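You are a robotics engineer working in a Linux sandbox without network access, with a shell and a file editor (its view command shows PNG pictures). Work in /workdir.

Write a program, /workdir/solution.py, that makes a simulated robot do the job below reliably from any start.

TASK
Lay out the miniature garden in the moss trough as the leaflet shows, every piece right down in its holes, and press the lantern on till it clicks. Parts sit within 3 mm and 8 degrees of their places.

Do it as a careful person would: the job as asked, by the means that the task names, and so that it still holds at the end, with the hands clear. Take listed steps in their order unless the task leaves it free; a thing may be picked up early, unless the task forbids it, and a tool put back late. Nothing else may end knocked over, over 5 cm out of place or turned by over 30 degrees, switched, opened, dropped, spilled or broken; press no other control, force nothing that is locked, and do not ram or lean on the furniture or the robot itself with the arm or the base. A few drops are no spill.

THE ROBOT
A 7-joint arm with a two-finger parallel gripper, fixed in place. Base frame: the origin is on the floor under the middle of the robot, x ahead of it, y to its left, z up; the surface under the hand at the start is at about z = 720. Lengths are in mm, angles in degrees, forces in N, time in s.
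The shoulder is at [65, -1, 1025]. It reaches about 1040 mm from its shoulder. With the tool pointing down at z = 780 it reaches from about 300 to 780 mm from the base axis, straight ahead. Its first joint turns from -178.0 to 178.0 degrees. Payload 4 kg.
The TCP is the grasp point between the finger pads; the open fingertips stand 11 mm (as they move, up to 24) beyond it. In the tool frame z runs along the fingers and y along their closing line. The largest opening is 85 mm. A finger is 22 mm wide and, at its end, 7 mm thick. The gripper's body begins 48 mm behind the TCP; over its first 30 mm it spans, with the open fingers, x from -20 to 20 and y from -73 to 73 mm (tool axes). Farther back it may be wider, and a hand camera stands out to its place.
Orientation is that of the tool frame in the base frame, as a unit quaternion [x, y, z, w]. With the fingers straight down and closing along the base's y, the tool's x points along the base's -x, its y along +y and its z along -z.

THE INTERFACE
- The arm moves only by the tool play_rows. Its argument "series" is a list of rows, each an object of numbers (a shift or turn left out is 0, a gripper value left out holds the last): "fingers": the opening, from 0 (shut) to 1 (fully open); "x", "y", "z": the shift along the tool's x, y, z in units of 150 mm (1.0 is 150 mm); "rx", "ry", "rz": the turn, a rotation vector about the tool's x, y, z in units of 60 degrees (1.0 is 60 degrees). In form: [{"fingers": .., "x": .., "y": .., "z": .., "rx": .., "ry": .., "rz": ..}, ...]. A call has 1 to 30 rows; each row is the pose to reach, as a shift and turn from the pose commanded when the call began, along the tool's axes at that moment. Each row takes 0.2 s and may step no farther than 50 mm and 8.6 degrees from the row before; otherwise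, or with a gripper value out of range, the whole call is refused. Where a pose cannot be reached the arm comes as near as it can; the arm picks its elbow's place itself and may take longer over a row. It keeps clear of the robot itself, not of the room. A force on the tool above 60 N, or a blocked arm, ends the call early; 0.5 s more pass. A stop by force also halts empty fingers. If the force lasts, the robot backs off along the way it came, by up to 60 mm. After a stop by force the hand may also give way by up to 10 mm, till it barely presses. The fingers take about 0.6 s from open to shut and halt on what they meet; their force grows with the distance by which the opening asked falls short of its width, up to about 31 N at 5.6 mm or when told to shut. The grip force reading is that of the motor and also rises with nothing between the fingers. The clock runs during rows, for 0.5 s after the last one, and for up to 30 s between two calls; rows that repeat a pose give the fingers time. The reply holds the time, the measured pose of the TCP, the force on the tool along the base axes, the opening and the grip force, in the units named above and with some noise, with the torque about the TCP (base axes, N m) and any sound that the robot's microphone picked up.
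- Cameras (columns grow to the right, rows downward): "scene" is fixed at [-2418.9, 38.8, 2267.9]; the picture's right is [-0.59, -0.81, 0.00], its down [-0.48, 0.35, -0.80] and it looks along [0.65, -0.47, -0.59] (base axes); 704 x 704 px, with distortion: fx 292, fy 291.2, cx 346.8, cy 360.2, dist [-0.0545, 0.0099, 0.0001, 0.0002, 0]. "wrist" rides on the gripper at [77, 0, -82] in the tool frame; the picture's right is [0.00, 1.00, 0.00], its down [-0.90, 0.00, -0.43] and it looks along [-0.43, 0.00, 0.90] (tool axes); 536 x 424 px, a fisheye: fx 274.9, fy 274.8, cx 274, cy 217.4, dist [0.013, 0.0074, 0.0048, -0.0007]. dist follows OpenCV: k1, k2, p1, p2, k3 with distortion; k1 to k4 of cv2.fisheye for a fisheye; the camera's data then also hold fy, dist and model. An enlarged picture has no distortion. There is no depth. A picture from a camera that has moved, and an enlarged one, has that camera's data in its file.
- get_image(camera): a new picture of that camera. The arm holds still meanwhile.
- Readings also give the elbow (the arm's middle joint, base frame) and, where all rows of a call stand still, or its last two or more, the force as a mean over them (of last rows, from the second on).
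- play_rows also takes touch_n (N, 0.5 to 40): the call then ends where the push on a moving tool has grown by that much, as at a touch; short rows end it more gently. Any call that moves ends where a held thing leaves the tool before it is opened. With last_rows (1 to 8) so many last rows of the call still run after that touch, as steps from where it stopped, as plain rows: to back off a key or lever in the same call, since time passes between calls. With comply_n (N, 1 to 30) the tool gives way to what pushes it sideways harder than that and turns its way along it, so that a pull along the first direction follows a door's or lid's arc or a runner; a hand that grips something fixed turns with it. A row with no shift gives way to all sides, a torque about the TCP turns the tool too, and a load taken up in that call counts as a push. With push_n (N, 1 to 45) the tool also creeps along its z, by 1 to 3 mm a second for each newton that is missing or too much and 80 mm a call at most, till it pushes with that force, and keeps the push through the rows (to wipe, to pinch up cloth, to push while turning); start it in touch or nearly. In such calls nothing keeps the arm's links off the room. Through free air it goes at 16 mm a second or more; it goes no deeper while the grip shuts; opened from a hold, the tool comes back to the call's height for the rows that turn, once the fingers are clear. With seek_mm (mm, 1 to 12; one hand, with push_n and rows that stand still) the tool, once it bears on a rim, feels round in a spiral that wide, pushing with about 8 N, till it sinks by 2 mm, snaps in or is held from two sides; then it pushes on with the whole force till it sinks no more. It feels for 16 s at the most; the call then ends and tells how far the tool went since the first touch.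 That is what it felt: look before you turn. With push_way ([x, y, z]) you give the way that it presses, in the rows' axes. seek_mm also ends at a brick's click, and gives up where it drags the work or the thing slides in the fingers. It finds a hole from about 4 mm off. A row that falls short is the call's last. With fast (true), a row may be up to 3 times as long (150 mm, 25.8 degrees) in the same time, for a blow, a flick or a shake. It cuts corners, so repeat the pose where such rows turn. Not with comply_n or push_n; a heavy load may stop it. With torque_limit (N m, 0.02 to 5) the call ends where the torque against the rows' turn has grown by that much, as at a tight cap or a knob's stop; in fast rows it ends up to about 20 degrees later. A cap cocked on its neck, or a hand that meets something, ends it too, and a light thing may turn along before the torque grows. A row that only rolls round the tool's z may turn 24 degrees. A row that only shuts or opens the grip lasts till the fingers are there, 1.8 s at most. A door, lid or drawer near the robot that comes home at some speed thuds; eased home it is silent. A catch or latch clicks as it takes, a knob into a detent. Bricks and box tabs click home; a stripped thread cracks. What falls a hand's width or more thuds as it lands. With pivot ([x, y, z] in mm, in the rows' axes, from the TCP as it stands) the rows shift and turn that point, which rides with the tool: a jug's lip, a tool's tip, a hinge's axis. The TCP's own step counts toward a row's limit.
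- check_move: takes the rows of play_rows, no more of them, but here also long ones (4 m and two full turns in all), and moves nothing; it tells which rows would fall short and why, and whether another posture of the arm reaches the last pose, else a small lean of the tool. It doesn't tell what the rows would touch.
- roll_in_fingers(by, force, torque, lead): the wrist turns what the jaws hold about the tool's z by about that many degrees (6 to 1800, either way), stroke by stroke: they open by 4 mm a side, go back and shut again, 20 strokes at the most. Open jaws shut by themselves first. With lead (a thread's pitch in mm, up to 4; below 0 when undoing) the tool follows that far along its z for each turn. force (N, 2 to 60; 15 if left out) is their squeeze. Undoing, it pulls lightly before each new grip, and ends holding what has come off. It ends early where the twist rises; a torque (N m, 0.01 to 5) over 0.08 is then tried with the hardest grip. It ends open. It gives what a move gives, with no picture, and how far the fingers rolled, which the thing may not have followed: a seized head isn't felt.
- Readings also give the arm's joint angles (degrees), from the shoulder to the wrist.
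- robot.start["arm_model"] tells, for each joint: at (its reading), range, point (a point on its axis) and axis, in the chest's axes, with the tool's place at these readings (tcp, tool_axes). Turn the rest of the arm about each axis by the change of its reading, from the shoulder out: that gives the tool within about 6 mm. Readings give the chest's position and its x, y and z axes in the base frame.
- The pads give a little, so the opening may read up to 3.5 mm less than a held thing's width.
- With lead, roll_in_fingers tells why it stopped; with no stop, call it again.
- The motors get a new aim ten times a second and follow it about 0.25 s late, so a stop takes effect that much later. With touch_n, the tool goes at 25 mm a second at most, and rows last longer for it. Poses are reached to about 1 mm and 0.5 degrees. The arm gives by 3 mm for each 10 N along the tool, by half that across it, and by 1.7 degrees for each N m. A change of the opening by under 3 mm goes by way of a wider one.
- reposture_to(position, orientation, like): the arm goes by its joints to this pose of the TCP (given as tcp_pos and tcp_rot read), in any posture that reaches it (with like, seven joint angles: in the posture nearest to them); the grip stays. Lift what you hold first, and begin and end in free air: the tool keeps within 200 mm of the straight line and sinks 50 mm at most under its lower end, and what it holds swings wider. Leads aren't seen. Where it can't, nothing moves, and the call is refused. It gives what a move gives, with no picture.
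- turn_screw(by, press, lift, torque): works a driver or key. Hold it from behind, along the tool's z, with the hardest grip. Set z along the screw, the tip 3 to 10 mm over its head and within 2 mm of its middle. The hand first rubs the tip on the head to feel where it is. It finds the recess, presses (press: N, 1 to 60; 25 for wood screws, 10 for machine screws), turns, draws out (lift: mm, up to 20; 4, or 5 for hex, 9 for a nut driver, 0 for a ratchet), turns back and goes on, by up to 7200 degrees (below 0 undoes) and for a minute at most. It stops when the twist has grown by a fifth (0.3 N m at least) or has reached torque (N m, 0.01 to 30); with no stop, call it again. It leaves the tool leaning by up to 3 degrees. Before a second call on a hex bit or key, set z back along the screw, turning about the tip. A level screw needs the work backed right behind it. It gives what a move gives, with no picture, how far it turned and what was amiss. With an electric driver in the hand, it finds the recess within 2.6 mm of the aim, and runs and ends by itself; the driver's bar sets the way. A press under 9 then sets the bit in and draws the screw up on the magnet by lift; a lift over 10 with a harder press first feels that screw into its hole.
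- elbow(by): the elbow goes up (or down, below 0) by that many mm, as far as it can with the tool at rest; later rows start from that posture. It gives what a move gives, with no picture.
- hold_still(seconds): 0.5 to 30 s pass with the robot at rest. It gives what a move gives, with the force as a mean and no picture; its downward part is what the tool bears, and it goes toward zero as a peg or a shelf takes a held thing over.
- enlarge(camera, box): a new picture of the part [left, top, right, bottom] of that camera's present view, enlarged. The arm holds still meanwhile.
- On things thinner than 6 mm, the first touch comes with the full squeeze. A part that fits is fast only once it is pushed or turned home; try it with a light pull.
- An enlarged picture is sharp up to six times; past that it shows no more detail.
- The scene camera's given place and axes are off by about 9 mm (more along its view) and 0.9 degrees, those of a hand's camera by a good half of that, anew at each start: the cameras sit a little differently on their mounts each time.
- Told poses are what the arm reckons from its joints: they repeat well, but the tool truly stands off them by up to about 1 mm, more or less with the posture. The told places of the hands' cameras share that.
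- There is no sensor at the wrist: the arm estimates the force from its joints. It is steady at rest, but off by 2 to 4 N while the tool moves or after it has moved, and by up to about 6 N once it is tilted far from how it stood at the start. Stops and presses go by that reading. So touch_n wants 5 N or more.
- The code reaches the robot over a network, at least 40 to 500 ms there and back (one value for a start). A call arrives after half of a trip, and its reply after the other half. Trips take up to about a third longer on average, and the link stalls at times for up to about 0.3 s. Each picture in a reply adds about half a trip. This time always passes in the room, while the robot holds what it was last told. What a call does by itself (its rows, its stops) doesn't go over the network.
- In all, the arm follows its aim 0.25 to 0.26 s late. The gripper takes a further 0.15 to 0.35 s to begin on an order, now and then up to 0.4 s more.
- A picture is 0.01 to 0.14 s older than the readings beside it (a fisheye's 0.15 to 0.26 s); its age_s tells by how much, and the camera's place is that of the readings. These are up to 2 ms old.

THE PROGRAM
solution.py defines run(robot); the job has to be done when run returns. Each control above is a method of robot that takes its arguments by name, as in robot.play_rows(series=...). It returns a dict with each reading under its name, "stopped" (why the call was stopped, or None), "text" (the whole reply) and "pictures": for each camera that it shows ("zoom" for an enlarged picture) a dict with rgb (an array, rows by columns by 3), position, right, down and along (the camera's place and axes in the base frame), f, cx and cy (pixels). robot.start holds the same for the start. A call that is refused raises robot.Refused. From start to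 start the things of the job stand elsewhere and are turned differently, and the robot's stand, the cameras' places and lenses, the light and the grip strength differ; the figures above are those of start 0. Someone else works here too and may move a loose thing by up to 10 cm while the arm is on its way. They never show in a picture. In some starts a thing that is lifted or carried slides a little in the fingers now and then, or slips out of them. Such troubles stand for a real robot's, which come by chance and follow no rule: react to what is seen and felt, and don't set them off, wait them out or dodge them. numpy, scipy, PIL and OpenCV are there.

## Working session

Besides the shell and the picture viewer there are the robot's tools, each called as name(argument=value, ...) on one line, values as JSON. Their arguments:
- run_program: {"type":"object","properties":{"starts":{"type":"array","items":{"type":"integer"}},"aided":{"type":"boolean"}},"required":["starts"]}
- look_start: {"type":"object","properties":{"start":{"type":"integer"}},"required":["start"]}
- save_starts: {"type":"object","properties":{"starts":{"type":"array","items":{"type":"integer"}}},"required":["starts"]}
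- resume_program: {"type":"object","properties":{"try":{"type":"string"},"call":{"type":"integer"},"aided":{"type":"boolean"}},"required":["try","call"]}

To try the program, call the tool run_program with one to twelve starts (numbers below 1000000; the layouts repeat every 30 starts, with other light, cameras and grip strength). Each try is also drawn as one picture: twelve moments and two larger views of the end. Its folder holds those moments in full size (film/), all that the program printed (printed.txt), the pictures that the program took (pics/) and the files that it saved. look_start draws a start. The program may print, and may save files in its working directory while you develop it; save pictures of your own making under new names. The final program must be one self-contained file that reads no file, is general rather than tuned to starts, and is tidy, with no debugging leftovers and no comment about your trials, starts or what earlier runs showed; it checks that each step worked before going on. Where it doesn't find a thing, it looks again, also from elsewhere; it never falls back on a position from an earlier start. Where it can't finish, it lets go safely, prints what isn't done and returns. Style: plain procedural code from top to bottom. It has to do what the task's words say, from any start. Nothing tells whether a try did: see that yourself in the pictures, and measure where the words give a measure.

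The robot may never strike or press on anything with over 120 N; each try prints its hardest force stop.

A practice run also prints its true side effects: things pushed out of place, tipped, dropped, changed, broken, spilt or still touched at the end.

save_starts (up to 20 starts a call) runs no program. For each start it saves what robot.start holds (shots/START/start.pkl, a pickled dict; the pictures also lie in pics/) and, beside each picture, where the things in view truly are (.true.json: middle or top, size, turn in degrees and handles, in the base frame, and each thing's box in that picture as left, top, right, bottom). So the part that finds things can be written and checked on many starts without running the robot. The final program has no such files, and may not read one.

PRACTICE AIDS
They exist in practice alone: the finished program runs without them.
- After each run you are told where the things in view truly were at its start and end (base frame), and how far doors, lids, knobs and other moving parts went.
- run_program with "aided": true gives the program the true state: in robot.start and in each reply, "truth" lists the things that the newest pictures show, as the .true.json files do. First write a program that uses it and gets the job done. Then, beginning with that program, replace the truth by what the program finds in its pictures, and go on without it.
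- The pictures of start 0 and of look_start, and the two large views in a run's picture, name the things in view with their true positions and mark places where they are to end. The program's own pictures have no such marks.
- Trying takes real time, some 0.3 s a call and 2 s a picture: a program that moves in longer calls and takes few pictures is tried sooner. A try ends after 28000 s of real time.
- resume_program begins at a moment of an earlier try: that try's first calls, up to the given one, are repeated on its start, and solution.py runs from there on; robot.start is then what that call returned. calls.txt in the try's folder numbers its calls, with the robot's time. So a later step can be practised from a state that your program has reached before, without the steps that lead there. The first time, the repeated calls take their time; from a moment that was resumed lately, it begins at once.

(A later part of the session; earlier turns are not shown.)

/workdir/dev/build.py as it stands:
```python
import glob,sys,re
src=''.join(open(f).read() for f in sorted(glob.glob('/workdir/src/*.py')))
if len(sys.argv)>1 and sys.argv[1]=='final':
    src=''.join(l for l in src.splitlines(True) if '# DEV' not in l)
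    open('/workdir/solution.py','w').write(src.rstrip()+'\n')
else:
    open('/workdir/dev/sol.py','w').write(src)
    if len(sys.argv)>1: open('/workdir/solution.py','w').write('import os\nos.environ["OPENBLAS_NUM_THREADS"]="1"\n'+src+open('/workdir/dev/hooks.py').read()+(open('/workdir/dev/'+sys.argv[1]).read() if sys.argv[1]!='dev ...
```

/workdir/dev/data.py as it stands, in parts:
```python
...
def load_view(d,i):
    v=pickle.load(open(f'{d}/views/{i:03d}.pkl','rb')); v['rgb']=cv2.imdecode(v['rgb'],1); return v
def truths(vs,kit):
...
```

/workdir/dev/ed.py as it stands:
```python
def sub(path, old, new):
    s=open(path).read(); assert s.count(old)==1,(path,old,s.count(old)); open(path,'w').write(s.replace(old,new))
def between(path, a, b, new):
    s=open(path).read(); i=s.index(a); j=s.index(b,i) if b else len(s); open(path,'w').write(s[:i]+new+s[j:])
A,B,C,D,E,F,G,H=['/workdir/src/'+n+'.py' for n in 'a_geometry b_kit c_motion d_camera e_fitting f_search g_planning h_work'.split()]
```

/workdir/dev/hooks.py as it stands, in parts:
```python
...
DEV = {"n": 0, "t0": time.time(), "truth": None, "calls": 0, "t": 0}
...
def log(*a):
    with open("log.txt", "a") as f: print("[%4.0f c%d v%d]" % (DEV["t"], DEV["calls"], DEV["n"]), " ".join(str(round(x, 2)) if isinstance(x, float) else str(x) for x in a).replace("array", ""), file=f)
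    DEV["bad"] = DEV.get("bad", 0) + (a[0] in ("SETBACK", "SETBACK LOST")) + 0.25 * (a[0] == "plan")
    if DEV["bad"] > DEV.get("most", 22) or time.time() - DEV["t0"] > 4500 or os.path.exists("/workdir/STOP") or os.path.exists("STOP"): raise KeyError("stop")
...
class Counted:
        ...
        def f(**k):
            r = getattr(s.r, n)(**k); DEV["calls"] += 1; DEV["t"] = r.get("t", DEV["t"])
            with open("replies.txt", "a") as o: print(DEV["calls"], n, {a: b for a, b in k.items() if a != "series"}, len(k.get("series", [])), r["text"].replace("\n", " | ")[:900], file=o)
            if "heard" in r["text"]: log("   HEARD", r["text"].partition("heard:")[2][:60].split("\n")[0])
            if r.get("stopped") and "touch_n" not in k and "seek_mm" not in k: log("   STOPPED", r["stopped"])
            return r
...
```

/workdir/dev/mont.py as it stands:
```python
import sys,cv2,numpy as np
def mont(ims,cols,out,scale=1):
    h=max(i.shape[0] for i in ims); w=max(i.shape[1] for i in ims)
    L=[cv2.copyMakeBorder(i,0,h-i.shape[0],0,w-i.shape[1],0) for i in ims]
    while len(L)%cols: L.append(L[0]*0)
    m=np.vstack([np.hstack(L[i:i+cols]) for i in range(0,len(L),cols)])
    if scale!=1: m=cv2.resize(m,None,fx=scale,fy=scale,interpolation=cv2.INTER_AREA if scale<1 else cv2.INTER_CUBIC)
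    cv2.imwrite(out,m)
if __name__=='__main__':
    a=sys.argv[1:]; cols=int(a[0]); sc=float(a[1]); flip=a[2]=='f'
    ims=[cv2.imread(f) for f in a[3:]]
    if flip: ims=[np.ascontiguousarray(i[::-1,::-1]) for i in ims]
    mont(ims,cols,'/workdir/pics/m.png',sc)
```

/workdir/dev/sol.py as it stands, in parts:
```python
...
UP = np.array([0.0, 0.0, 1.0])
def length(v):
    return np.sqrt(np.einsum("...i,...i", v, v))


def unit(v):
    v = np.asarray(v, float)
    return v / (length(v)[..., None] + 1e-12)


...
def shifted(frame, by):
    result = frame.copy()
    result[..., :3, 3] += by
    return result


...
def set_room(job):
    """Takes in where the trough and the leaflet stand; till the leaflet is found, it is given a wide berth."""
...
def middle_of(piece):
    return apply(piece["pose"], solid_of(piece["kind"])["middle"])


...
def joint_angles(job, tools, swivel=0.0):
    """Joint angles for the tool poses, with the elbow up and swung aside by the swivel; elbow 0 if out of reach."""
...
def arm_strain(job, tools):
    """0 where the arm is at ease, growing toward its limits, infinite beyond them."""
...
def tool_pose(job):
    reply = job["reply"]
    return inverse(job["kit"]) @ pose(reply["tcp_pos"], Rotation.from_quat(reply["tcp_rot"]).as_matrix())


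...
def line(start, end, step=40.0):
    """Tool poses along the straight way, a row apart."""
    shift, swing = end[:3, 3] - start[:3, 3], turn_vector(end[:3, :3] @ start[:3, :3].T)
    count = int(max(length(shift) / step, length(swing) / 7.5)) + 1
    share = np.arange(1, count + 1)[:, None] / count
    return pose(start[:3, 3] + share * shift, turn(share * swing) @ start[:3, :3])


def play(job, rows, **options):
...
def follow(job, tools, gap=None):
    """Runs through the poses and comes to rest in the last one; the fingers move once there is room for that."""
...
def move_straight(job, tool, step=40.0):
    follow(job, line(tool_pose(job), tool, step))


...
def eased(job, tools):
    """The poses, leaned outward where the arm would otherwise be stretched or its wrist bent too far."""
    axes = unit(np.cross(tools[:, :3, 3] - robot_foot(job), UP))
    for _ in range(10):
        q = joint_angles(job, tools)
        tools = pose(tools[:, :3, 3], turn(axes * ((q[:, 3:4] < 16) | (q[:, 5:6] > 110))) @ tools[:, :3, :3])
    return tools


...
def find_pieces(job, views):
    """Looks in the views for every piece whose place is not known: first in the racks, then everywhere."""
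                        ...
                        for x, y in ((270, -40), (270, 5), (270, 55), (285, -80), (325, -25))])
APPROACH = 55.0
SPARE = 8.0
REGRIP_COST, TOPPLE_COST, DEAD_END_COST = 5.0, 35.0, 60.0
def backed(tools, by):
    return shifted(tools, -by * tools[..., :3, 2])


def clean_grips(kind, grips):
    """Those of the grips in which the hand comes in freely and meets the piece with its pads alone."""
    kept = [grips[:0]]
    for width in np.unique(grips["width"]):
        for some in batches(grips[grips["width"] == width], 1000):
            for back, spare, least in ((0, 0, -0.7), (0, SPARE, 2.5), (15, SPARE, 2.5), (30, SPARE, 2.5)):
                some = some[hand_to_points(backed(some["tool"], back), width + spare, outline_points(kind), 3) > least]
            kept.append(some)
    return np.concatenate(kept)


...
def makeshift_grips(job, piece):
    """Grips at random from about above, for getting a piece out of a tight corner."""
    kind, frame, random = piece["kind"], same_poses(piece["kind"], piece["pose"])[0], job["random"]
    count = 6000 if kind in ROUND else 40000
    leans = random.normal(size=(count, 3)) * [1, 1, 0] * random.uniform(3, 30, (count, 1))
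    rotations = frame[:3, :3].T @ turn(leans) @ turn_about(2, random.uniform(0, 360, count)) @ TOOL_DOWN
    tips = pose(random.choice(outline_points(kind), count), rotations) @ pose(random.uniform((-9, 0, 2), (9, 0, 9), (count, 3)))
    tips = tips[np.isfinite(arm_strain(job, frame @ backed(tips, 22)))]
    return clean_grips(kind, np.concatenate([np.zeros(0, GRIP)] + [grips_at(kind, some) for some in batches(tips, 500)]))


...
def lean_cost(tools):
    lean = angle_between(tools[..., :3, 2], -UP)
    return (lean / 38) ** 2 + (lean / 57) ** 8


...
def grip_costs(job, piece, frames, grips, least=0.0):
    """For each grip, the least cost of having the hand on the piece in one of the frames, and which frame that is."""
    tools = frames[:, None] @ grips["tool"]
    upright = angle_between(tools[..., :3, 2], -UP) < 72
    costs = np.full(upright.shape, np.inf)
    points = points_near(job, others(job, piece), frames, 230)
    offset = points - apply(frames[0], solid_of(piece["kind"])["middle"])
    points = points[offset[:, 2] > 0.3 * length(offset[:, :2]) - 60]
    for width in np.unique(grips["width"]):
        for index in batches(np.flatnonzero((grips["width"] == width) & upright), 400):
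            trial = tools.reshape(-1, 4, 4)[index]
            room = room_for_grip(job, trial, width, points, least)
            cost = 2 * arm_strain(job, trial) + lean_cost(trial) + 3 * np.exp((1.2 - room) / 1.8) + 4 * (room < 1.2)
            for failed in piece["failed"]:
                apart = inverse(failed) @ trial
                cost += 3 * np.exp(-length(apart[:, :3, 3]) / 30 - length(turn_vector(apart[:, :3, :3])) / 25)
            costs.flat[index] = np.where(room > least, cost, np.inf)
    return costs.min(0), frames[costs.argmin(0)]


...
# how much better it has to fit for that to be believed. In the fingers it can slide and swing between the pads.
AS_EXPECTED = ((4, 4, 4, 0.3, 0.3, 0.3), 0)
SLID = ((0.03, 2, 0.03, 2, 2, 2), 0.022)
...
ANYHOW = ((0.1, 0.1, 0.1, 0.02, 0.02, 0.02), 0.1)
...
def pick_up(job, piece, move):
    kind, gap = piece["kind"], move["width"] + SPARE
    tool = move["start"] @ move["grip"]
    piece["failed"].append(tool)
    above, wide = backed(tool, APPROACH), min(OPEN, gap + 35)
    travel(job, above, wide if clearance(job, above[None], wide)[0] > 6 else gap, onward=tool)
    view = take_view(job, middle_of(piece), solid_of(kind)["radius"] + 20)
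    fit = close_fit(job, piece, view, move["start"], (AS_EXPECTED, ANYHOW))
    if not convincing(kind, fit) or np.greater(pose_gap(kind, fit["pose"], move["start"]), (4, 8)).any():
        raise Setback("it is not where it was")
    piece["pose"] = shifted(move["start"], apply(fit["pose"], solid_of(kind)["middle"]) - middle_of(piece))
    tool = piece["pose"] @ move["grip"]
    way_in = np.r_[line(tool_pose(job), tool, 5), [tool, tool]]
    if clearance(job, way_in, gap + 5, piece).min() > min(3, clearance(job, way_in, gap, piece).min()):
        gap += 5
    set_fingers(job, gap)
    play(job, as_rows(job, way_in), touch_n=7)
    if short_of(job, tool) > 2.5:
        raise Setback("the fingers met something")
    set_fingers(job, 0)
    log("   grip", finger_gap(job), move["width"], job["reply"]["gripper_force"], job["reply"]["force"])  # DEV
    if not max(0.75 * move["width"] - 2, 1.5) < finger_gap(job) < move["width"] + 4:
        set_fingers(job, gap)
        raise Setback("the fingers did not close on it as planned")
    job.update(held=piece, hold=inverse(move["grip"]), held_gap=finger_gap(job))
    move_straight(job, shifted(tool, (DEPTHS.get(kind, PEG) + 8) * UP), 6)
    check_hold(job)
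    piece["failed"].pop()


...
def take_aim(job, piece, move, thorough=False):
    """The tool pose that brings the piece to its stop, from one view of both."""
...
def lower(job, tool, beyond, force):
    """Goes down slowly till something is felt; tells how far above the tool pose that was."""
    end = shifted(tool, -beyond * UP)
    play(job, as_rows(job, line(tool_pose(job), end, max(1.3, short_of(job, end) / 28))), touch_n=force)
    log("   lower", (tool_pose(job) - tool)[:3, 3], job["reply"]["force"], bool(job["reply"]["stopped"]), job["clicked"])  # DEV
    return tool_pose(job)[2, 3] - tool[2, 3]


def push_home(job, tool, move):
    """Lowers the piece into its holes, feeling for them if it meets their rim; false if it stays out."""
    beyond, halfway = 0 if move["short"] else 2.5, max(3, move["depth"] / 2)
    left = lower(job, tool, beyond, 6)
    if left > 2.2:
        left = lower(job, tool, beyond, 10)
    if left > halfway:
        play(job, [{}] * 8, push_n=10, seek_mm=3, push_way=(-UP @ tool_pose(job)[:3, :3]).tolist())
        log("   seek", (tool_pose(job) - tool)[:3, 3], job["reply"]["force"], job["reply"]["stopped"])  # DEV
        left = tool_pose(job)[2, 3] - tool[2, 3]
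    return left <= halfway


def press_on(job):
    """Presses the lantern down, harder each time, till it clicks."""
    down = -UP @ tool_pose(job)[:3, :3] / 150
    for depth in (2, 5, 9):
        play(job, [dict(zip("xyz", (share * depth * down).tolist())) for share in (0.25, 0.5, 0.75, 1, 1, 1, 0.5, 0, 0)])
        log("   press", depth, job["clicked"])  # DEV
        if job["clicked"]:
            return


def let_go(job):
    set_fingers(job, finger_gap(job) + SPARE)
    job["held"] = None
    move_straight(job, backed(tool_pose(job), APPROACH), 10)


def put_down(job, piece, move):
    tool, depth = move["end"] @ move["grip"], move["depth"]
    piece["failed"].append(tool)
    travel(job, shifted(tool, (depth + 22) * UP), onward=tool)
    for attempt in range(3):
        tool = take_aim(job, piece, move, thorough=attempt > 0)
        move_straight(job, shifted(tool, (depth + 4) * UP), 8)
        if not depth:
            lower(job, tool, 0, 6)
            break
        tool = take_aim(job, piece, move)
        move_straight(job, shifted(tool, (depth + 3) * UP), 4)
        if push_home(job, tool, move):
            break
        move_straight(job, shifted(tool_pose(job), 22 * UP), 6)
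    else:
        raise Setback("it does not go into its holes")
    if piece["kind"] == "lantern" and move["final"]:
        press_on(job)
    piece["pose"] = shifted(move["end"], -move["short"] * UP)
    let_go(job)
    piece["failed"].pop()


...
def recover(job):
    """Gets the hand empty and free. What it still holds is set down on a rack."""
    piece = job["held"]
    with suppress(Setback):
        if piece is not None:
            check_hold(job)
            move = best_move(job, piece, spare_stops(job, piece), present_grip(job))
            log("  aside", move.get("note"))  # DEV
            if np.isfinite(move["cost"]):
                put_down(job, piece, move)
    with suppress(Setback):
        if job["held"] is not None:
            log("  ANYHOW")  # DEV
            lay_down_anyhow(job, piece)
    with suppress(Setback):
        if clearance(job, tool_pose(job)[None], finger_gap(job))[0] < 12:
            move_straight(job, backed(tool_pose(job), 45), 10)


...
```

View /tmp/a.png

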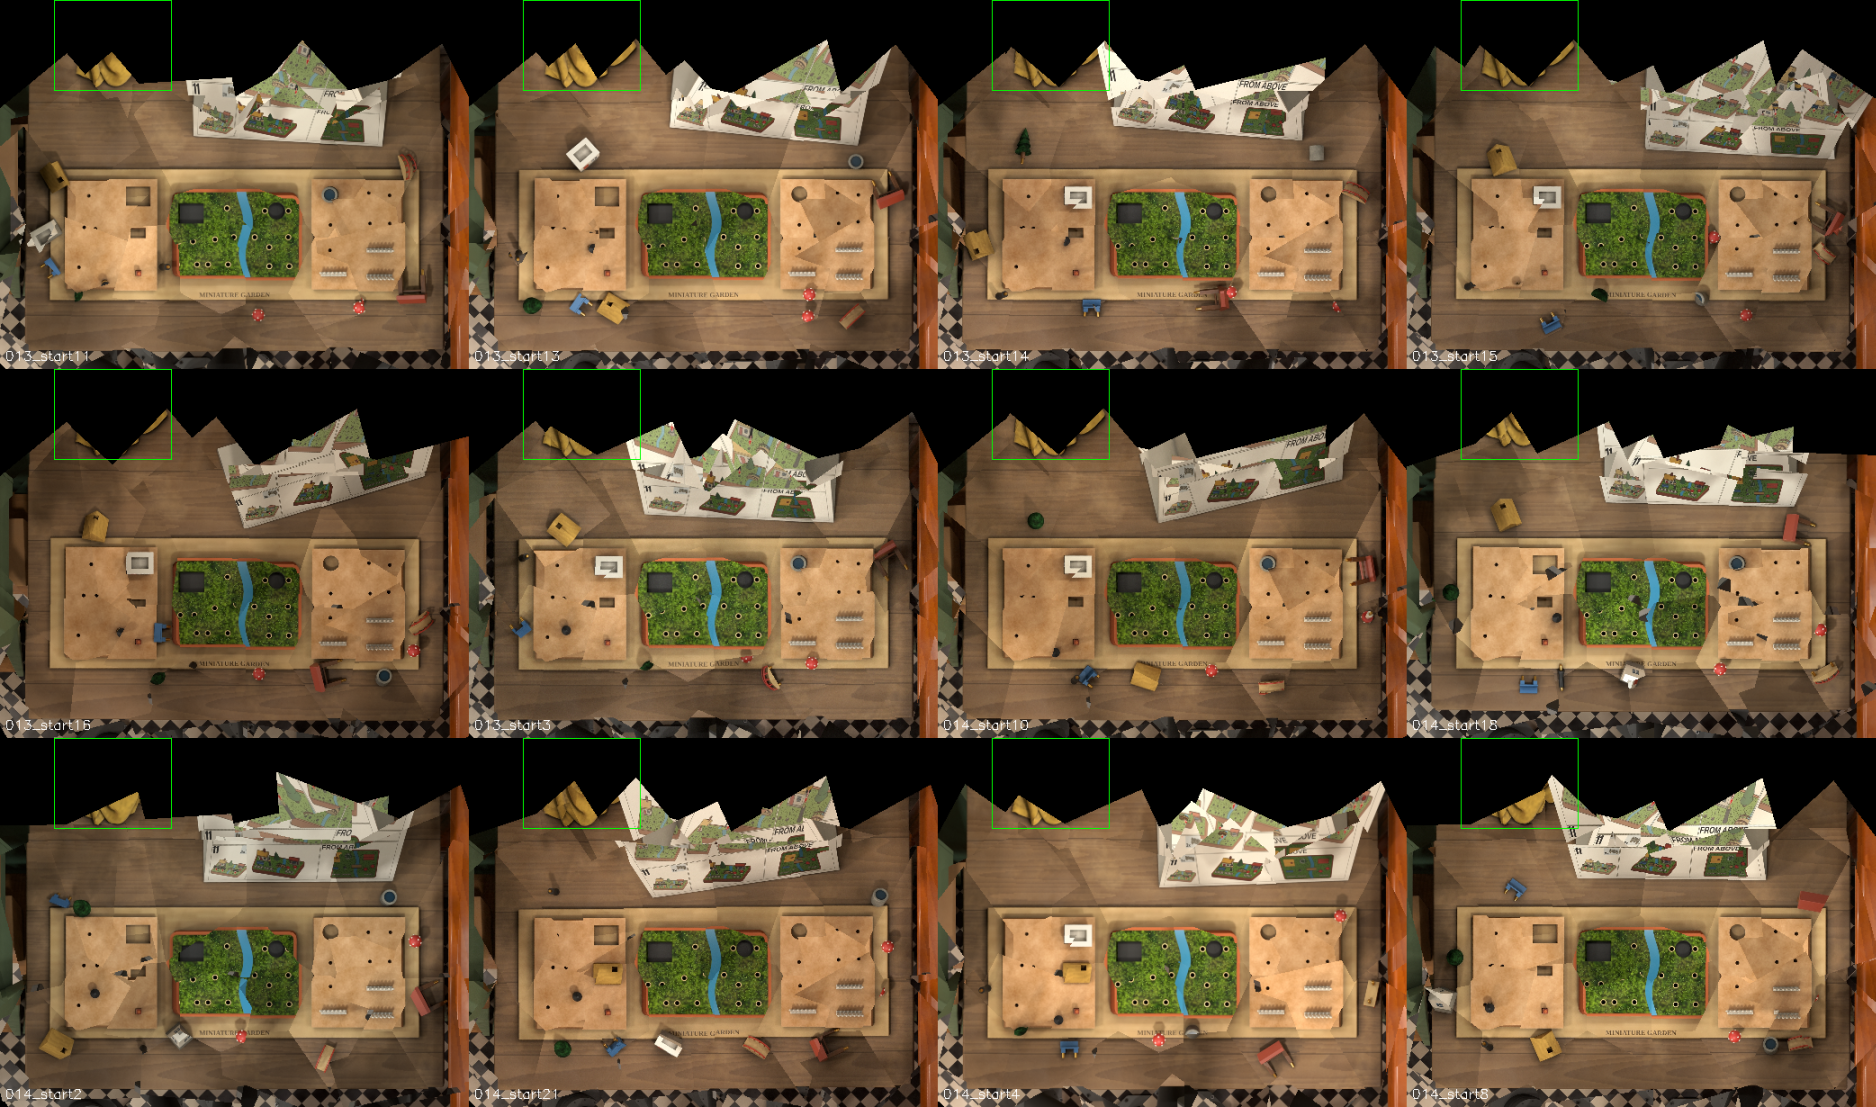

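```bash
cd /workdir/dev; cat > rs.py <<'E'
from data import *
for d in sys.argv[1:]:
    d='../runs/'+d
    m=sorted(glob.glob(d+'/marks/*'),key=lambda f:int(f.split('/')[-1][:-4]))[0]
    job=pickle.load(open(m,'rb')); set_room(job)
    vs=[load_view(d,i) for i in range(8,32)]; T=truths(vs,job['kit']); t0=time.time()
    for p in job['pieces']: p['pose']=None
    find_pieces(job,vs); out=[]
    for p in job['pieces']:
        if p['pose'] is None: out.append(p['kind']+' MISSING'); continue
        e=min([length(t['c']-middle_of(p)) for t in T if t['kind']==p['kind']],default=-1)
        if e>2.5: out.append('%s %.1f'%(p['kind'],e))
    print(d,out,round(time.time()-t0),flush=True)
E
python3 rs.py $(cd ../runs; ls -d 013_*) & python3 rs.py $(cd ../runs; ls -d 014_*); wait
```

```text
../runs/014_start10 [] 8
../runs/013_start11 [] 11
../runs/014_start18 [] 7
../runs/013_start13 [] 8
../runs/014_start2 ['toadstool 4.8'] 8
../runs/013_start14 [] 9
../runs/014_start21 ['roof 3.3', 'canopy 2.9', 'fence 2.9'] 10
../runs/013_start15 [] 9
../runs/014_start4 [] 7
../runs/013_start16 [] 8
../runs/014_start8 [] 8
../runs/013_start3 [] 7
```

```bash
cd /workdir; dev/R 014_start18 250 310; echo; dev/R 014_start18 345 385; grep -E "^36[0-4] " runs/014_start18/replies.txt | cut -c1-600
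```

```text
[ 402 c251 v70] inspect canopy True 0.79 0.68 at [348. 162. 737.] tilt 74 err [-0.3 0.7 -0.3] true tilt 74
[ 402 c251 v70] plan canopy tilt 74 total 18.5 pick 0.5 own 6.6 leave 0.8 stop 10.6 w 29 lean 16 -> 28 [294. -19. 747.] tilt 75 short 0 MAKESHIFT inf
[ 410 c255 v71] close loose 0.87 0.70 tight 0.87 0.70 [-0.3 -0.1 0.8] [-0.3 -0.1 -0.1] [-0. -0.1 0.3] [-0.2 -0.1 -0.1]
[ 416 c258 v71] grip 27.2 29.0 39.8 [-0.5 1.5 2.8]
[ 421 c262 v72] close loose 0.70 0.73 tight 0.57 0.32 [-4.3 -2.1 4. ] [ 7.8 -1.7 8. ] [0.1 0.5 0.1] [1.8 0.6 1. ]
[ 421 c262 v72] in hand at [267. 5. 773.] tilt 64 err [ 0. 0. -1.] true tilt 64
[ 421 c262 v72] SLID [ 6.3 11.3] [-4.3 -2.1 4. ] 0.70 0.73
[ 425 c264 v72] lower [0. 0.1 0.2] [1.0 0.6 -1.9] False False
[ 442 c276 v75] inspect canopy True 0.79 0.68 at [270. 5. 756.] tilt 75 err [ 0.1 -0. -0.5] true tilt 75
[ 442 c276 v75] plan canopy tilt 75 total 4.6 pick 0.4 own 0.5 leave 3.7 stop 0.0 w 56 lean 22 -> 53 final short 0
[ 452 c280 v76] close loose 0.79 0.72 tight 0.78 0.70 [-1. -0.1 1.4] [ 0.1 0.4 -0.1] [-0.3 -0.1 0.2] [-0. 0.4 -0.1]
[ 458 c283 v76] grip 56.0 56.0 39.8 [0.6 -0.9 -0.4]
[ 465 c287 v77] close loose 0.51 0.82 tight 0.51 0.78 [-0.7 -0.4 1.6] [-0.2 1.3 -0.4] [-0.1 0.1 0.3] [ 0.1 0.5 -0.1]
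[ 465 c287 v77] in hand at [ 87. 51. 817.] tilt 1 err [-0.1 1.8 -1.3] true tilt 2
[ 465 c287 v77] target [ 0.9 -1.1 0. ] 0.75 0.65 64
[ 467 c289 v78] close loose 0.50 0.79 tight 0.52 0.78 [ 1.6 -0.9 -1. ] [0.6 1.3 0.9] [0.1 0. 0. ] [-0.1 0.2 -0.1]
[ 467 c289 v78] in hand at [ 89. 49. 802.] tilt 0 err [-0. 1.8 -1.7] true tilt 3
[ 467 c289 v78] target [ 1. -1.4 0. ] 0.6 0.67 46
[ 470 c291 v78] lower [-0.5 0.2 11.3] [1.4 0.3 2.3] True False
[ 472 c292 v78] lower [-0.4 0.5 11.5] [1.1 0.2 2.9] True False
[ 490 c293 v78] seek [ 2.1 -1. 9.6] [3.6 0.3 4.9] None
[ 492 c295 v79] close loose 0.57 0.70 tight 0.61 0.54 [ 1.4 -1.4 -3.1] [ 1.3 -6.2 1.3] [-0.3 0.1 -0.1] [0.1 0.1 0.3]
[ 492 c295 v79] searched in hand 0.57 0.70
[ 492 c295 v79] in hand at [ 89. 43. 814.] tilt 7 err [-0.9 3.6 0.8] true tilt 15
[ 492 c295 v79] SLID [3.7 6.5] [ 1.4 -1.4 -3.1] 0.57 0.70
[ 492 c295 v79] target [ 0.5 -0.3 -0. ] -0.11 0.68 60
[ 494 c297 v80] close loose 0.58 0.73 tight 0.51 0.50 [-3.1 0.8 -1.6] [-1.1 -8.1 -0.7] [ 0. 0. -0.1] [-0. -1.4 0.1]
[ 494 c297 v80] in hand at [ 89. 47. 799.] tilt 8 err [-0.3 0.5 -0.5] true tilt 8
[ 494 c297 v80] SLID [3.5 8.2] [-3.1 0.8 -1.6] 0.58 0.73
[ 494 c297 v80] target [ 0.9 -1.2 0.1] 0.74 0.71 65
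[ 499 c299 v80] lower [-0.1 0.7 0.3] [1.4 3.8 3.4] False False
[ 518 c310 v83] inspect canopy True 0.68 0.73 at [ 88. 49. 786.] tilt 0 err [-0.1 0. -0. ] true tilt 0
[ 518 c310 v83] PLACED canopy [ 0.4 -0.7 0.1] 0.76

[ 598 c349 v92] close loose 0.30 0.72 tight 0.30 0.72 [-0. -0.1 1. ] [ 0.2 -0.1 0.1] [ 0.3 -0.1 0.3] [ 0.2 -0.1 0.1]
[ 605 c352 v92] grip 56.0 56.0 40.1 [0.7 0.9 -2.0]
[ 616 c357 v93] close loose 0.30 0.74 tight 0.30 0.74 [ 0.1 -0.4 0.1] [ 0.8 0.3 -0. ] [ 0.1 -0.3 0. ] [ 0.8 0. -0. ]
[ 616 c357 v93] in hand at [ 24. -9. 802.] tilt 1 err [-0.6 -0.1 -1.1] true tilt 1
[ 616 c357 v93] target [ 0.2 -0.3 0. ] 0.14 0.81 191
[ 618 c359 v94] close loose 0.25 0.76 tight 0.25 0.76 [ 0. -0.2 0.2] [0.5 0.6 0.1] [ 0.1 -0.1 0.1] [0.5 0.4 0.1]
[ 618 c359 v94] in hand at [ 24. -8. 784.] tilt 1 err [-0.4 -0.6 -0.9] true tilt 0
[ 618 c359 v94] target [-0.1 -0.2 -0. ] 0.02 0.78 126
[ 622 c361 v94] lower [ 0.3 -0.2 -0.2] [1.8 0.1 -1.6] False False
[ 624 c363 v94] SETBACK bridge the arm stopped short None
[ 637 c374 v97] inspect bridge True 0.24 0.76 at [ 24. -8. 768.] tilt 1 err [-0.3 0.5 -0.5] true tilt 0
[ 637 c374 v97] PLACED bridge [ 0.1 -0.1 0.4] 0.78
[ 654 c384 v100] inspect fir True 0.66 0.77 at [-422. 25. 763.] tilt 0 err [-0.1 0.3 -0.2] true tilt 0
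[ 654 c384 v100] plan fir tilt 0 total 0.8 pick 0.4 own 0.0 leave 0.4 stop 0.0 w 32 lean 23 -> 22 final short 0
360 play_rows {} 3 t: 619.4 | tcp_pos: [656.7, 51.3, 797.1] | tcp_rot: [0.98, 0.006, -0.198, 0.009] | force: [0.0, 0.5, -2.4] | mean force: [0.31, 0.56, -2.44] | ft_torque: [-0.06, 0.27, -0.08] | finger_gap: 56.0 | gripper_force: 39.7 | joint angles: [9.3, 76.0, 27.7, 23.6, -25.2, 105.7, 2.4] | elbow: [464.9, 60.1, 1123.9] | joints allow a turn about the tool's z of: [180.0, -180.0] | chest position: [-0.0, -0.2, 1024.8] | chest axes: [[1.0, 0.0, 0.0], [0.0, 1.0, 0.0], [0.0, 0.0, 1.0]]
361 play_rows {'touch_n': 6} 7 t: 621.5 | tcp_pos: [656.4, 51.1, 788.5] | tcp_rot: [0.98, 0.001, -0.198, 0.009] | force: [1.8, 0.1, -1.6] | ft_torque: [0.0, 0.45, -0.03] | finger_gap: 56.0 | gripper_force: 39.4 | joint angles: [9.2, 76.5, 27.6, 24.1, -25.4, 104.8, 2.0] | elbow: [465.0, 60.1, 1119.9] | joints allow a turn about the tool's z of: [180.0, -180.0] | chest position: [-0.0, -0.2, 1024.8] | chest axes: [[1.0, 0.0, 0.0], [0.0, 1.0, 0.0], [0.0, 0.0, 1.0]]
362 play_rows {} 1 t: 622.7 | tcp_pos: [656.3, 51.4, 788.8] | tcp_rot: [0.98, 0.002, -0.198, 0.009] | force: [0.9, 0.2, -2.0] | mean force: [1.37, 0.23, -1.85] | ft_torque: [-0.02, 0.3, -0.06] | finger_gap: 64.0 | gripper_force: 0.1 | joint angles: [9.3, 76.5, 27.6, 24.1, -25.4, 104.8, 2.0] | elbow: [465.0, 60.1, 1119.9] | joints allow a turn about the tool's z of: [180.0, -180.0] | chest position: [-0.0, -0.2, 1024.8] | chest axes: [[1.0, 0.0, 0.0], [0.0, 1.0, 0.0], [0.0, 0.0, 1.0]]
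363 play_rows {} 8 t: 624.2 | tcp_pos: [667.6, 51.4, 816.5] | tcp_rot: [0.98, 0.001, -0.198, 0.009] | force: [0.2, 1.2, -0.3] | ft_torque: [-0.06, 0.13, -0.05] | finger_gap: 64.0 | gripper_force: 0.0 | joint angles: [5.7, 81.0, 26.8, 6.7, -26.5, 115.9, -2.6] | elbow: [474.3, 36.0, 1087.9] | out of reach, approached as far as the arm can: row 4 (row 4: joint 6 at its end (1 is at the shoulder); short by 6.0 mm and 0.0 degrees) | joints allow a turn about the tool's z of: [170.0, -170.0] | chest position: [-0.0, -0.2, 1024.8] | chest axes: [[1.0, 0.0, 0.0], [0.0, 1.0, 0.0], [0.0, 0.0, 1.0]]
364 play_rows {} 7 t: 625.1 | tcp_pos: [667.8, 51.4, 818.4] | tcp_rot: [0.98, 0.002, -0.198, 0.009] | force: [1.0, 1.3, -0.9] | ft_torque: [-0.07, 0.27, -0.05] | finger_gap: 64.0 | gripper_force: 0.1 | joint angles: [5.7, 81.0, 26.7, 6.3, -26.6, 116.2, -2.7] | elbow: [475.0, 35.1, 1088.0] | out of reach, approached as far as the arm can: row 1 (row 1: joint 4, 6 at its end (1 is at the shoulder); short by 8.0 mm and 0.0 degrees) | joints allow a turn about the tool's z of: [170.0, -170.0] | chest position: [-0.0, -0.2, 1024.8] | chest axes: [[1.0, 0.0, 0.0], [0.0, 1.0, 0.0], [0.0, 0.0, 1.0]]
```

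```bash
cd /workdir; dev/R 014_start2 262 290; echo; dev/R 014_start4 262 285 | head -20; echo;  dev/R 014_start10 250 262; cat dev/mc.py
```

```text
[ 402 c266 v72] close loose 0.56 0.86 tight 0.56 0.85 [-0.3 -0.6 0.7] [ 0.5 3.3 -0.4] [-0.2 -0.2 0.1] [-0.2 2.7 -1. ]
[ 402 c266 v72] in hand at [ 87. 51. 820.] tilt 3 err [-0.4 0.6 -0.3] true tilt 1
[ 402 c266 v72] target [-0. -0.1 -0. ] -0.07 0.67 37
[ 404 c268 v73] close loose 0.61 0.88 tight 0.61 0.87 [-0. -0.3 0.3] [0.6 0.5 0.6] [ 0. -0.1 0.1] [0. 0.3 0.1]
[ 404 c268 v73] in hand at [ 88. 50. 801.] tilt 0 err [ 0.1 1.6 -0.3] true tilt 3
[ 404 c268 v73] target [-0. 0. 0.] 0.01 0.69 33
[ 407 c270 v73] lower [ 0.1 -0.2 12.2] [-0.8 1.8 1.9] True False
[ 410 c271 v73] lower [-0.2 0.7 11.7] [-1.3 0.8 1.1] True False
[ 427 c272 v73] seek [ 1.6 -1.5 10.1] [1.5 2.5 7.2] None
[ 429 c274 v74] close loose 0.55 0.82 tight 0.55 0.69 [-1.5 0.1 -1.3] [-0.1 -7.7 0.2] [0.2 0. 0.1] [ 0.1 -0.2 0.2]
[ 429 c274 v74] searched in hand 0.55 0.82
[ 429 c274 v74] in hand at [ 89. 44. 811.] tilt 7 err [-0.4 1.7 -2.2] true tilt 11
[ 429 c274 v74] SLID [2. 7.7] [-1.5 0.1 -1.3] 0.55 0.82
[ 429 c274 v74] target [-0. 0.2 -0. ] -0.0 0.81 133
[ 430 c276 v75] close loose 0.52 0.81 tight 0.52 0.81 [-0.1 0.1 0.1] [ 0.5 -0.2 0.5] [-0. 0. 0.] [ 0.2 -0.1 0.2]
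[ 430 c276 v75] in hand at [ 88. 50. 801.] tilt 0 err [ 0.1 1.2 -2.3] true tilt 4
[ 430 c276 v75] target [-3. 0.3 0. ] 0.08 0.35 0
[ 434 c278 v75] lower [-0.3 0.5 10.7] [-0.3 2.0 1.2] True False
[ 436 c279 v75] lower [ 0. 0.3 10.7] [-1.0 1.8 1.3] True False
[ 453 c280 v75] seek [ 0.7 -2.2 9.7] [3.0 0.2 8.0] None
[ 455 c282 v76] close loose 0.57 0.77 tight 0.56 0.61 [-0.9 -0.2 -0.5] [ 1. -4.5 0.9] [ 0.1 -0. 0.2] [-0.1 0.2 0.2]
[ 455 c282 v76] searched in hand 0.57 0.77
[ 455 c282 v76] in hand at [ 82. 45. 809.] tilt 5 err [-0.1 2.8 -3.1] true tilt 8
[ 455 c282 v76] target [0. 0. 0.] 0.0 0.3 27
[ 457 c284 v77] close loose 0.65 0.77 tight 0.66 0.72 [ 0.7 -0.3 -2.2] [-0.3 -2.8 -0.2] [-0.1 -0. -0.1] [-0.2 -0.6 -0.1]
[ 457 c284 v77] in hand at [ 88. 48. 803.] tilt 3 err [ 0.2 0.5 -1.5] true tilt 4
[ 457 c284 v77] target [ 0.2 -0.1 -0. ] -0.1 0.48 0
[ 462 c286 v77] lower [-0.5 1.1 -0.5] [0.3 3.0 3.5] False False

[ 422 c265 v72] close loose 0.22 0.71 tight 0.22 0.71 [-0.2 0.6 0.2] [ 1. -0. 0.8] [-0.1 0.5 0.1] [ 0.2 -0.1 0.3]
[ 422 c265 v72] in hand at [ 89. 50. 820.] tilt 1 err [ 0.6 -0.1 0.7] true tilt 0
[ 422 c265 v72] target [ 0.3 0.2 -0.1] -0.03 0.74 83
[ 424 c267 v73] close loose 0.24 0.73 tight 0.23 0.73 [-0.2 0.1 0.3] [ 0.4 -0. 0.3] [-0.1 0.1 0.1] [ 0.3 -0.1 0.2]
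[ 424 c267 v73] in hand at [ 89. 50. 802.] tilt 0 err [ 0.6 -0.1 0.7] true tilt 0
[ 424 c267 v73] target [ 0.3 0.2 -0.1] -0.02 0.64 39
[ 429 c269 v73] lower [ 0.1 -0.1 0.6] [-4.7 0.1 5.3] False False
[ 433 c271 v73] untangle False False [-10.0 73.5 -30.4 23.9 28.6 115.5 -1.4] [[-12. 42. 0. 68. -5. 81. 14.]]
[ 433 c271 v73] untangle True False [-10.0 73.5 -30.4 23.9 28.6 115.5 -1.4] [[-12. 42. 0. 68. -5. 81. 14.]]
[ 453 c283 v76] inspect canopy True 0.76 0.71 at [ 88. 50. 786.] tilt 0 err [0.4 0.3 0.7] true tilt 0
[ 453 c283 v76] PLACED canopy [0.2 0.4 0.1] 0.6

[ 378 c254 v70] inspect canopy True 0.65 0.74 at [422. 74. 750.] tilt 147 err [ 0.3 0. -0.3] true tilt 147
[ 378 c254 v70] plan canopy tilt 147 total 17.9 pick 1.8 own 1.6 leave 4.7 stop 9.9 w 56 lean 12 -> 60 [236. 55. 747.] tilt 75 short 0
[ 378 c255 v70] untangle False True [-0.8 64.4 -19.3 33.8 -6.5 86.8 -51.1] [[ 13. 83. -0. 0. -9. 104. -50.]]
[ 385 c257 v70] untangle True True [15.5 46.8 -25.0 63.0 18.8 73.7 -11.5] [[ 13. 83. -0. 0. -9. 104. -50.]]
[ 394 c262 v71] close loose 0.75 0.72 tight 0.75 0.72 [0.2 0.6 0.6] [ 0.2 -1.2 0.2] [0.3 0.6 0.4] [ 0. -1. 0.1]
from pl2 import *
def ground(p):
    x,y=abs(p[...,0]),abs(p[...,1])
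    return np.where((x<139)&(y<94),762,np.where((x>175)&(x<375)&(y<122.5),744,np.where((x<410)&(y<145),730,720)))
def settle(kind,xy,R,rnd):
    s=solid_of(kind); com=s['skin'].mean(0); P=np.r_[s['corners'],s['edge'][::2],s['skin'][::3]]-com
    def h(R,xy): 
        q=P@R.transpose(0,2,1); q[...,:2]+=xy[:,None]; return (ground(q)-q[...,2]).max(1)
    for sw in [4]*45+[1.5]*15+[.4]*10:
        st=rnd.normal(size=(24,3))*[sw,sw,sw/4]; st[0]=0; d=rnd.normal(size=(24,2))*sw/8; d[0]=0
        T=turn(st)@R; H=h(T,xy+d)+0.002*length(st); i=H.argmin(); R,xy,z=T[i],xy+d[i],H[i]
    return pose(np.r_[xy,z]-R@com,R)
def case(seed):
    rnd=np.random.default_rng(seed); s=rnd.integers(13); kind=LEAFLET[rnd.integers(15)][0]
    job,p=setup(s,kind); home=(rack_poses(kind) or [pose((-330,-70,0))]); home=home[rnd.integers(len(home))][:2,3]
    while True:
        xy=home+rnd.uniform(-120,120,2)
        if ground(xy)==762 or ground(xy)==744 and rnd.random()<.8 or abs(xy[0])>440: continue
        R=turn_about(2,rnd.uniform(0,360))@turn_about(0,0 if rnd.random()<.5 else 70)@turn_about(2,rnd.uniform(0,360))
        T=settle(kind,xy,R,rnd)
        if piece_clearance(job,p,T[None],room=False)[0]>1: break
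    p['pose']=T; return s,job,p
if __name__=='__main__':
    seeds=range(int(sys.argv[1]),int(sys.argv[2])) if sys.argv[1]!='l' else map(int,sys.argv[2:])
    for seed in seeds:
        f=f'mc/{seed}.pkl'
        if not os.path.exists(f):
            s,job,p=case(seed); pickle.dump((s,{k:v for k,v in job.items() if k not in('cal','lens','scenery','room')},p),open(f,'wb'))
        s,job,p=pickle.load(open(f,'rb')); set_room(job)
        L=[]; sol.log=lambda *a:L.append(' '.join(map(str,a))); t0=time.process_time()
        try: m=plan_move(job,p); msg=L[-1]; pickle.dump(m,open(f'mc/{seed}.move','wb'))
        except Setback as e: msg='FAIL FAIL %s tilt %.0f'%(p['kind'],angle_between(p['pose'][:3,2],UP))
        print(seed,s,'%.1fs'%(time.process_time()-t0),msg[5:],middle_of(p).round(),'r %.0f'%length((middle_of(p)-robot_foot(job))[:2]),flush=True)
```

```bash
cd /workdir/runs; grep -c PLACED 0*/log.txt | awk -F: '{s+=$2} END {print s}'; for f in 00[6-9]*/log.txt 01*/log.txt; do awk -v f=$f '/\] plan/{k=$0; sub(/.*plan /,"",k); split(k,a," "); k=a[1]; l=$0; sub(/.*lean/,"",l)} /in hand at/{h=$0; sub(/.*tilt [0-9]+ err/,"",h)} / seek /{s=$0; sub(/.*seek/,"",s); print substr(f,1,11),k,substr(l,1,16),h,substr(s,1,22)}' $f; done | sed 's/  */ /g' | head -50
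```

```text
193
012_start5/ cottage 22 -> 23 final [0.4 0.6 1.5] true tilt 0 [ 0.2 -2.7 2.7] [-0.
012_start5/ cottage 23 -> 23 final [-0.4 0.1 1.4] true tilt 0 [-0.7 -2.9 3.1] [2.2
012_start5/ cottage 23 -> 23 final [ 0. -0. 1.4] true tilt 0 [-0. -3.2 2.8] [0.1
012_start5/ canopy 0 -> 0 final de [ 0.4 -0.9 1.5] true tilt 0 [ 0.2 -1.7 -1.2] [2.7
012_start5/ bridge 37 -> 53 final [-0. 0.5 0.9] true tilt 1 [ 0.6 -1.8 -3.3] [0.2
012_start5/ fir 38 -> 37 final [-0.6 0.1 2.2] true tilt 0 [0.3 0.5 9.7] [-1.8, 
012_start5/ fir 38 -> 37 final [-2.5 1.2 0.8] true tilt 28 [1.7 0.4 8.9] [-1.6, 
012_start5/ post 0 -> 0 final de [-0.2 1.7 1. ] true tilt 1 [ 0.7 -1. 0.6] [1.0
012_start5/ lantern 0 -> 0 final de [-1. -0.1 -0.1] true tilt 1 [-2.5 0.3 7.2] [1.8
012_start5/ lantern 0 -> 0 final de [-0.5 -0.1 1.3] true tilt 1 [-0.7 2.4 7.2] [0.4
012_start5/ lantern 23 -> 22 final [-0.8 0.1 1.2] true tilt 1 [-1. 1.2 9.5] [-0.
012_start5/ lantern 23 -> 22 final [-1.8 0.2 0.4] true tilt 0 [3.7 1.3 8.6] [0.3, 2
012_start5/ seat 10 -> 8 final d [ 0.6 -0.6 -0.4] true tilt 1 [ 1.6 -2.9 -0.8] [-0.
012_start5/ seat 0 -> 0 final de [ 0.4 -1.8 0. ] true tilt 0 [ 1.3 -4.1 -1.3] [1.4
012_start5/ seat 0 -> 0 final de [ 0.4 -0.7 1.3] true tilt 1 [ 1.2 -2.9 0.1] [0.5
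012_start5/ seat 0 -> 0 final de [ 0.7 -0.2 1.2] true tilt 1 [ 0.5 -2.9 0.6] [1.4
012_start5/ seat 1 -> 0 final de [ 0.2 -1. 0.6] true tilt 1 [ 0.2 -3.7 -0.3] [2.1
012_start5/ seat 1 -> 0 final de [ 0.6 -1.1 0.5] true tilt 0 [ 1.7 -3.2 -0.2] [0.7
012_start5/ seat 0 -> 0 final de [0.3 0.6 1.5] true tilt 1 [ 0.8 -2.7 0.6] [1.0
012_start5/ seat 0 -> 0 final de [ 0.2 -0.3 0.5] true tilt 0 [ 1.3 -3.1 0.3] [0.5
012_start5/ seat 1 -> 0 final de [-0.1 -0.7 1.4] true tilt 1 [ 0.2 -2.8 0.8] [1.0
012_start5/ fence 0 -> 0 final de [-0.7 0.4 1.9] true tilt 0 [ 1.4 -3.2 0.6] [1.7
012_start5/ fence 0 -> 0 final de [0.1 0.9 2.2] true tilt 0 [ 1.3 -3.2 0.8] [1.2
012_start5/ fence 0 -> 0 final de [0.6 0.3 2.3] true tilt 0 [ 1.2 -3.3 1.5] [1.4
012_start5/ fence 0 -> 0 final de [-0.2 -0.2 2.2] true tilt 1 [ 1.9 -3. 0.9] [0.7
012_start5/ fence 0 -> 0 final de [1. 0.5 1.9] true tilt 0 [ 2.7 -2.3 1.2] [-0.
012_start5/ fence 0 -> 0 final de [-1.9 0.9 0.8] true tilt 0 [ 0.6 -2.7 0.1] [0.3
012_start5/ fence 0 -> 0 final de [-0.8 0.6 1.7] true tilt 1 [ 2.1 -2.7 0.3] [0.5
012_start5/ fence 0 -> 0 final de [0.2 0. 3. ] true tilt 0 [ 2.1 -3.3 1.8] [0.4
012_start5/ fence 0 -> 0 final de [-1.2 1.3 1.4] true tilt 1 [ 0.4 -1.8 0.2] [1.2
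012_start5/ fence 0 -> 0 final de [0.5 1.3 1.6] true tilt 1 [ 0.9 -0.9 0.9] [0.7
012_start5/ fence 0 -> 0 final de [0.2 0.4 3.2] true tilt 0 [ 1.7 -0.4 2.1] [0.8
013_start14 well 52 -> 37 final [-2.3 -0.7 -0.5] true tilt 1 [-3.3 -1.1 -0.7] [-1.
013_start14 canopy 37 -> 38 final [0.3 0.8 0. ] true tilt 2 [ 1. -0.2 0.6] [-0.
013_start15 seat 31 -> 53 final [-0.2 0.8 0.1] true tilt 0 [ 1.1 3.2 -3.2] [1.2
013_start3/ seat 61 -> 23 final [-1.2 -0.3 -1.1] true tilt 0 [ 0.1 -1.3 -7.1] [-1.
014_start18 canopy 22 -> 53 final [-0. 1.8 -1.7] true tilt 3 [ 2.1 -1. 9.6] [3.6
014_start18 fence 15 -> 15 final [2.2 0.4 3.5] true tilt 1 [ 2.5 -0.9 4. ] [2.3
014_start2/ canopy 20 -> 53 final [ 0.1 1.6 -0.3] true tilt 3 [ 1.6 -1.5 10.1] [1.5
014_start2/ canopy 20 -> 53 final [ 0.1 1.2 -2.3] true tilt 4 [ 0.7 -2.2 9.7] [3.0
014_start8/ cottage 21 -> 38 [-215. [ 3.3 -3.6 0.5] true tilt 11 [-1.3 -0. 15.3] [-2.
014_start8/ cottage 21 -> 38 [-215. [ 3.3 -2.8 0.4] true tilt 11 [-0.6 -0.2 15. ] [-6.
014_start8/ cottage 21 -> 38 [-215. [ 2.1 -6. 1.8] true tilt 14 [ 2.3 0. 16.5] [-3.awk: fatal: cannot open file `00[6-9]*/log.txt' for reading: No such file or directory
```

```bash
cd /workdir/dev; cat > e2.py <<'E'
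from ed import *
sub(H,'AS_EXPECTED = ((4, 4, 4, 0.3, 0.3, 0.3), 0)','AS_EXPECTED = ((4, 4, 4, 1.2, 1.2, 1.2), 0)')
between(H,'def push_home','def press_on','''def push_home(job, tool, move):
    """Lowers the piece into its holes. On their rim it tries a little aside, then feels round; false if it stays out."""
    beyond, halfway = 0 if move["short"] else 2.5, max(3, move["depth"] / 2)
    for offset in (0, 2.2, -2.2, 0):
        aim = shifted(tool, offset * unit(np.cross(tool[:3, 1], UP)))
        here, over = tool_pose(job), shifted(aim, (move["depth"] + 3) * UP)
        lifted = shifted(here, max(over[2, 3] - here[2, 3], 0) * UP)
        follow(job, np.r_[[lifted], line(lifted, over, 4)])
        left = lower(job, aim, beyond, 6)
        if left > 2.2:
            left = lower(job, aim, beyond, 10)
        if not halfway < left < move["depth"] + 2:
            break
    if left > halfway:
        play(job, [{}] * 8, push_n=10, seek_mm=3, push_way=(-UP @ tool_pose(job)[:3, :3]).tolist())
        log("   seek", (tool_pose(job) - tool)[:3, 3], job["reply"]["force"], job["reply"]["stopped"])  # DEV
        left = tool_pose(job)[2, 3] - tool[2, 3]
    return left <= halfway


''')
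sub(H,'''        tool = take_aim(job, piece, move)
        move_straight(job, shifted(tool, (depth + 3) * UP), 4)
        if push_home(job, tool, move):
''','''        if push_home(job, take_aim(job, piece, move), move):
''')
sub(H,'backed(tool, APPROACH), min','standoff(job, tool), min')
sub(H,'move_straight(job, backed(tool_pose(job), APPROACH), 10)','move_straight(job, standoff(job, tool_pose(job)), 10)')
sub(H,'move_straight(job, backed(tool_pose(job), 45), 10)','move_straight(job, standoff(job, tool_pose(job)), 10)')
sub(G,'APPROACH = 55.0\n','')
sub(G,'''def clean_grips(''','''def standoff(job, tool):
    """The tool pose backed off from a grip, as far as the arm's reach allows."""
    tools = np.array([backed(tool, by) for by in (55, 47, 39, 30)])
    return tools[np.r_[np.isfinite(arm_strain(job, tools[:-1])), True].argmax()]


def clean_grips(''')
sub(G,'''            cost = 2 * arm_strain(job, trial) + lean_cost(trial) + 3 * np.exp((1.2 - room) / 1.8) + 4 * (room < 1.2)
''','''            cost = 1.5 * arm_strain(job, trial) + np.minimum(0.5 * arm_strain(job, backed(trial, 35)), 4)
            cost += lean_cost(trial) + 3 * np.exp((1.2 - room) / 1.8) + 4 * (room < 1.2)
''')
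sub(C,'''    for _ in range(10):
        q = joint_angles(job, tools)''','''    for _ in range(18):
        q = joint_angles(job, tools)''')
E
python3 e2.py; python3 build.py; (timeout 560 python3 mc.py 0 200 > /tmp/mc_a.txt &  timeout 560 python3 mc.py 200 400 > /tmp/mc_b.txt; wait); cat /tmp/mc_[ab].txt | wc -l; grep FAIL /tmp/mc_[ab].txt; cat /tmp/mc_[ab].txt | awk '{print $3+0}' | sort -n | tail -3
```

```text
400
/tmp/mc_a.txt:6 5 1.7s FAIL lantern tilt 84 [-436.   15.  729.] r 855
/tmp/mc_a.txt:132 11 4.2s FAIL chimney tilt 90 [-150.  -30.  735.] r 454
/tmp/mc_a.txt:139 5 4.9s FAIL fir tilt 105 [-381.  179.  734.] r 955
/tmp/mc_b.txt:277 1 4.6s FAIL post tilt 93 [-423.  -89.  727.] r 624
6.1
6.3
6.6
```

```bash
cd /workdir/dev; python3 - <<'E'
from ed import *
sub(G,'count = 6000 if','count = 10000 if')
E
python3 build.py dev; cat L; cat > S <<'E'
#!/bin/bash
# summary of runs: S prefix
for d in /workdir/runs/$1*; do echo "== $(basename $d) $(grep -c '\] plan' $d/log.txt) plans; $(grep END $d/log.txt | sed 's/  */ /g')"; grep -E "SETBACK|STOPPED|SLID| seek |ANYHOW|MOVED|untangle True|FINAL \w+ False|HEARD.*thud|aside" $d/log.txt | sed 's/stopped in row 8: //; s/; the commanded.*//; s/[(),]//g; s/  */ /g' | cut -c1-${W:-100} | head -${N:-14}; done
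E
chmod +x S
```

```text
#!/bin/bash
# usage: L rundir [pattern-from] 
grep -v "  spot\|CHECK\|elbow\|  now\|in hand at\|  target\|  close\|no direct" $1/log.txt | sed 's/stopped in row \([0-9]*\): the force on the tool changed.*/TOUCH\1/' | cut -c1-${W:-170}
```

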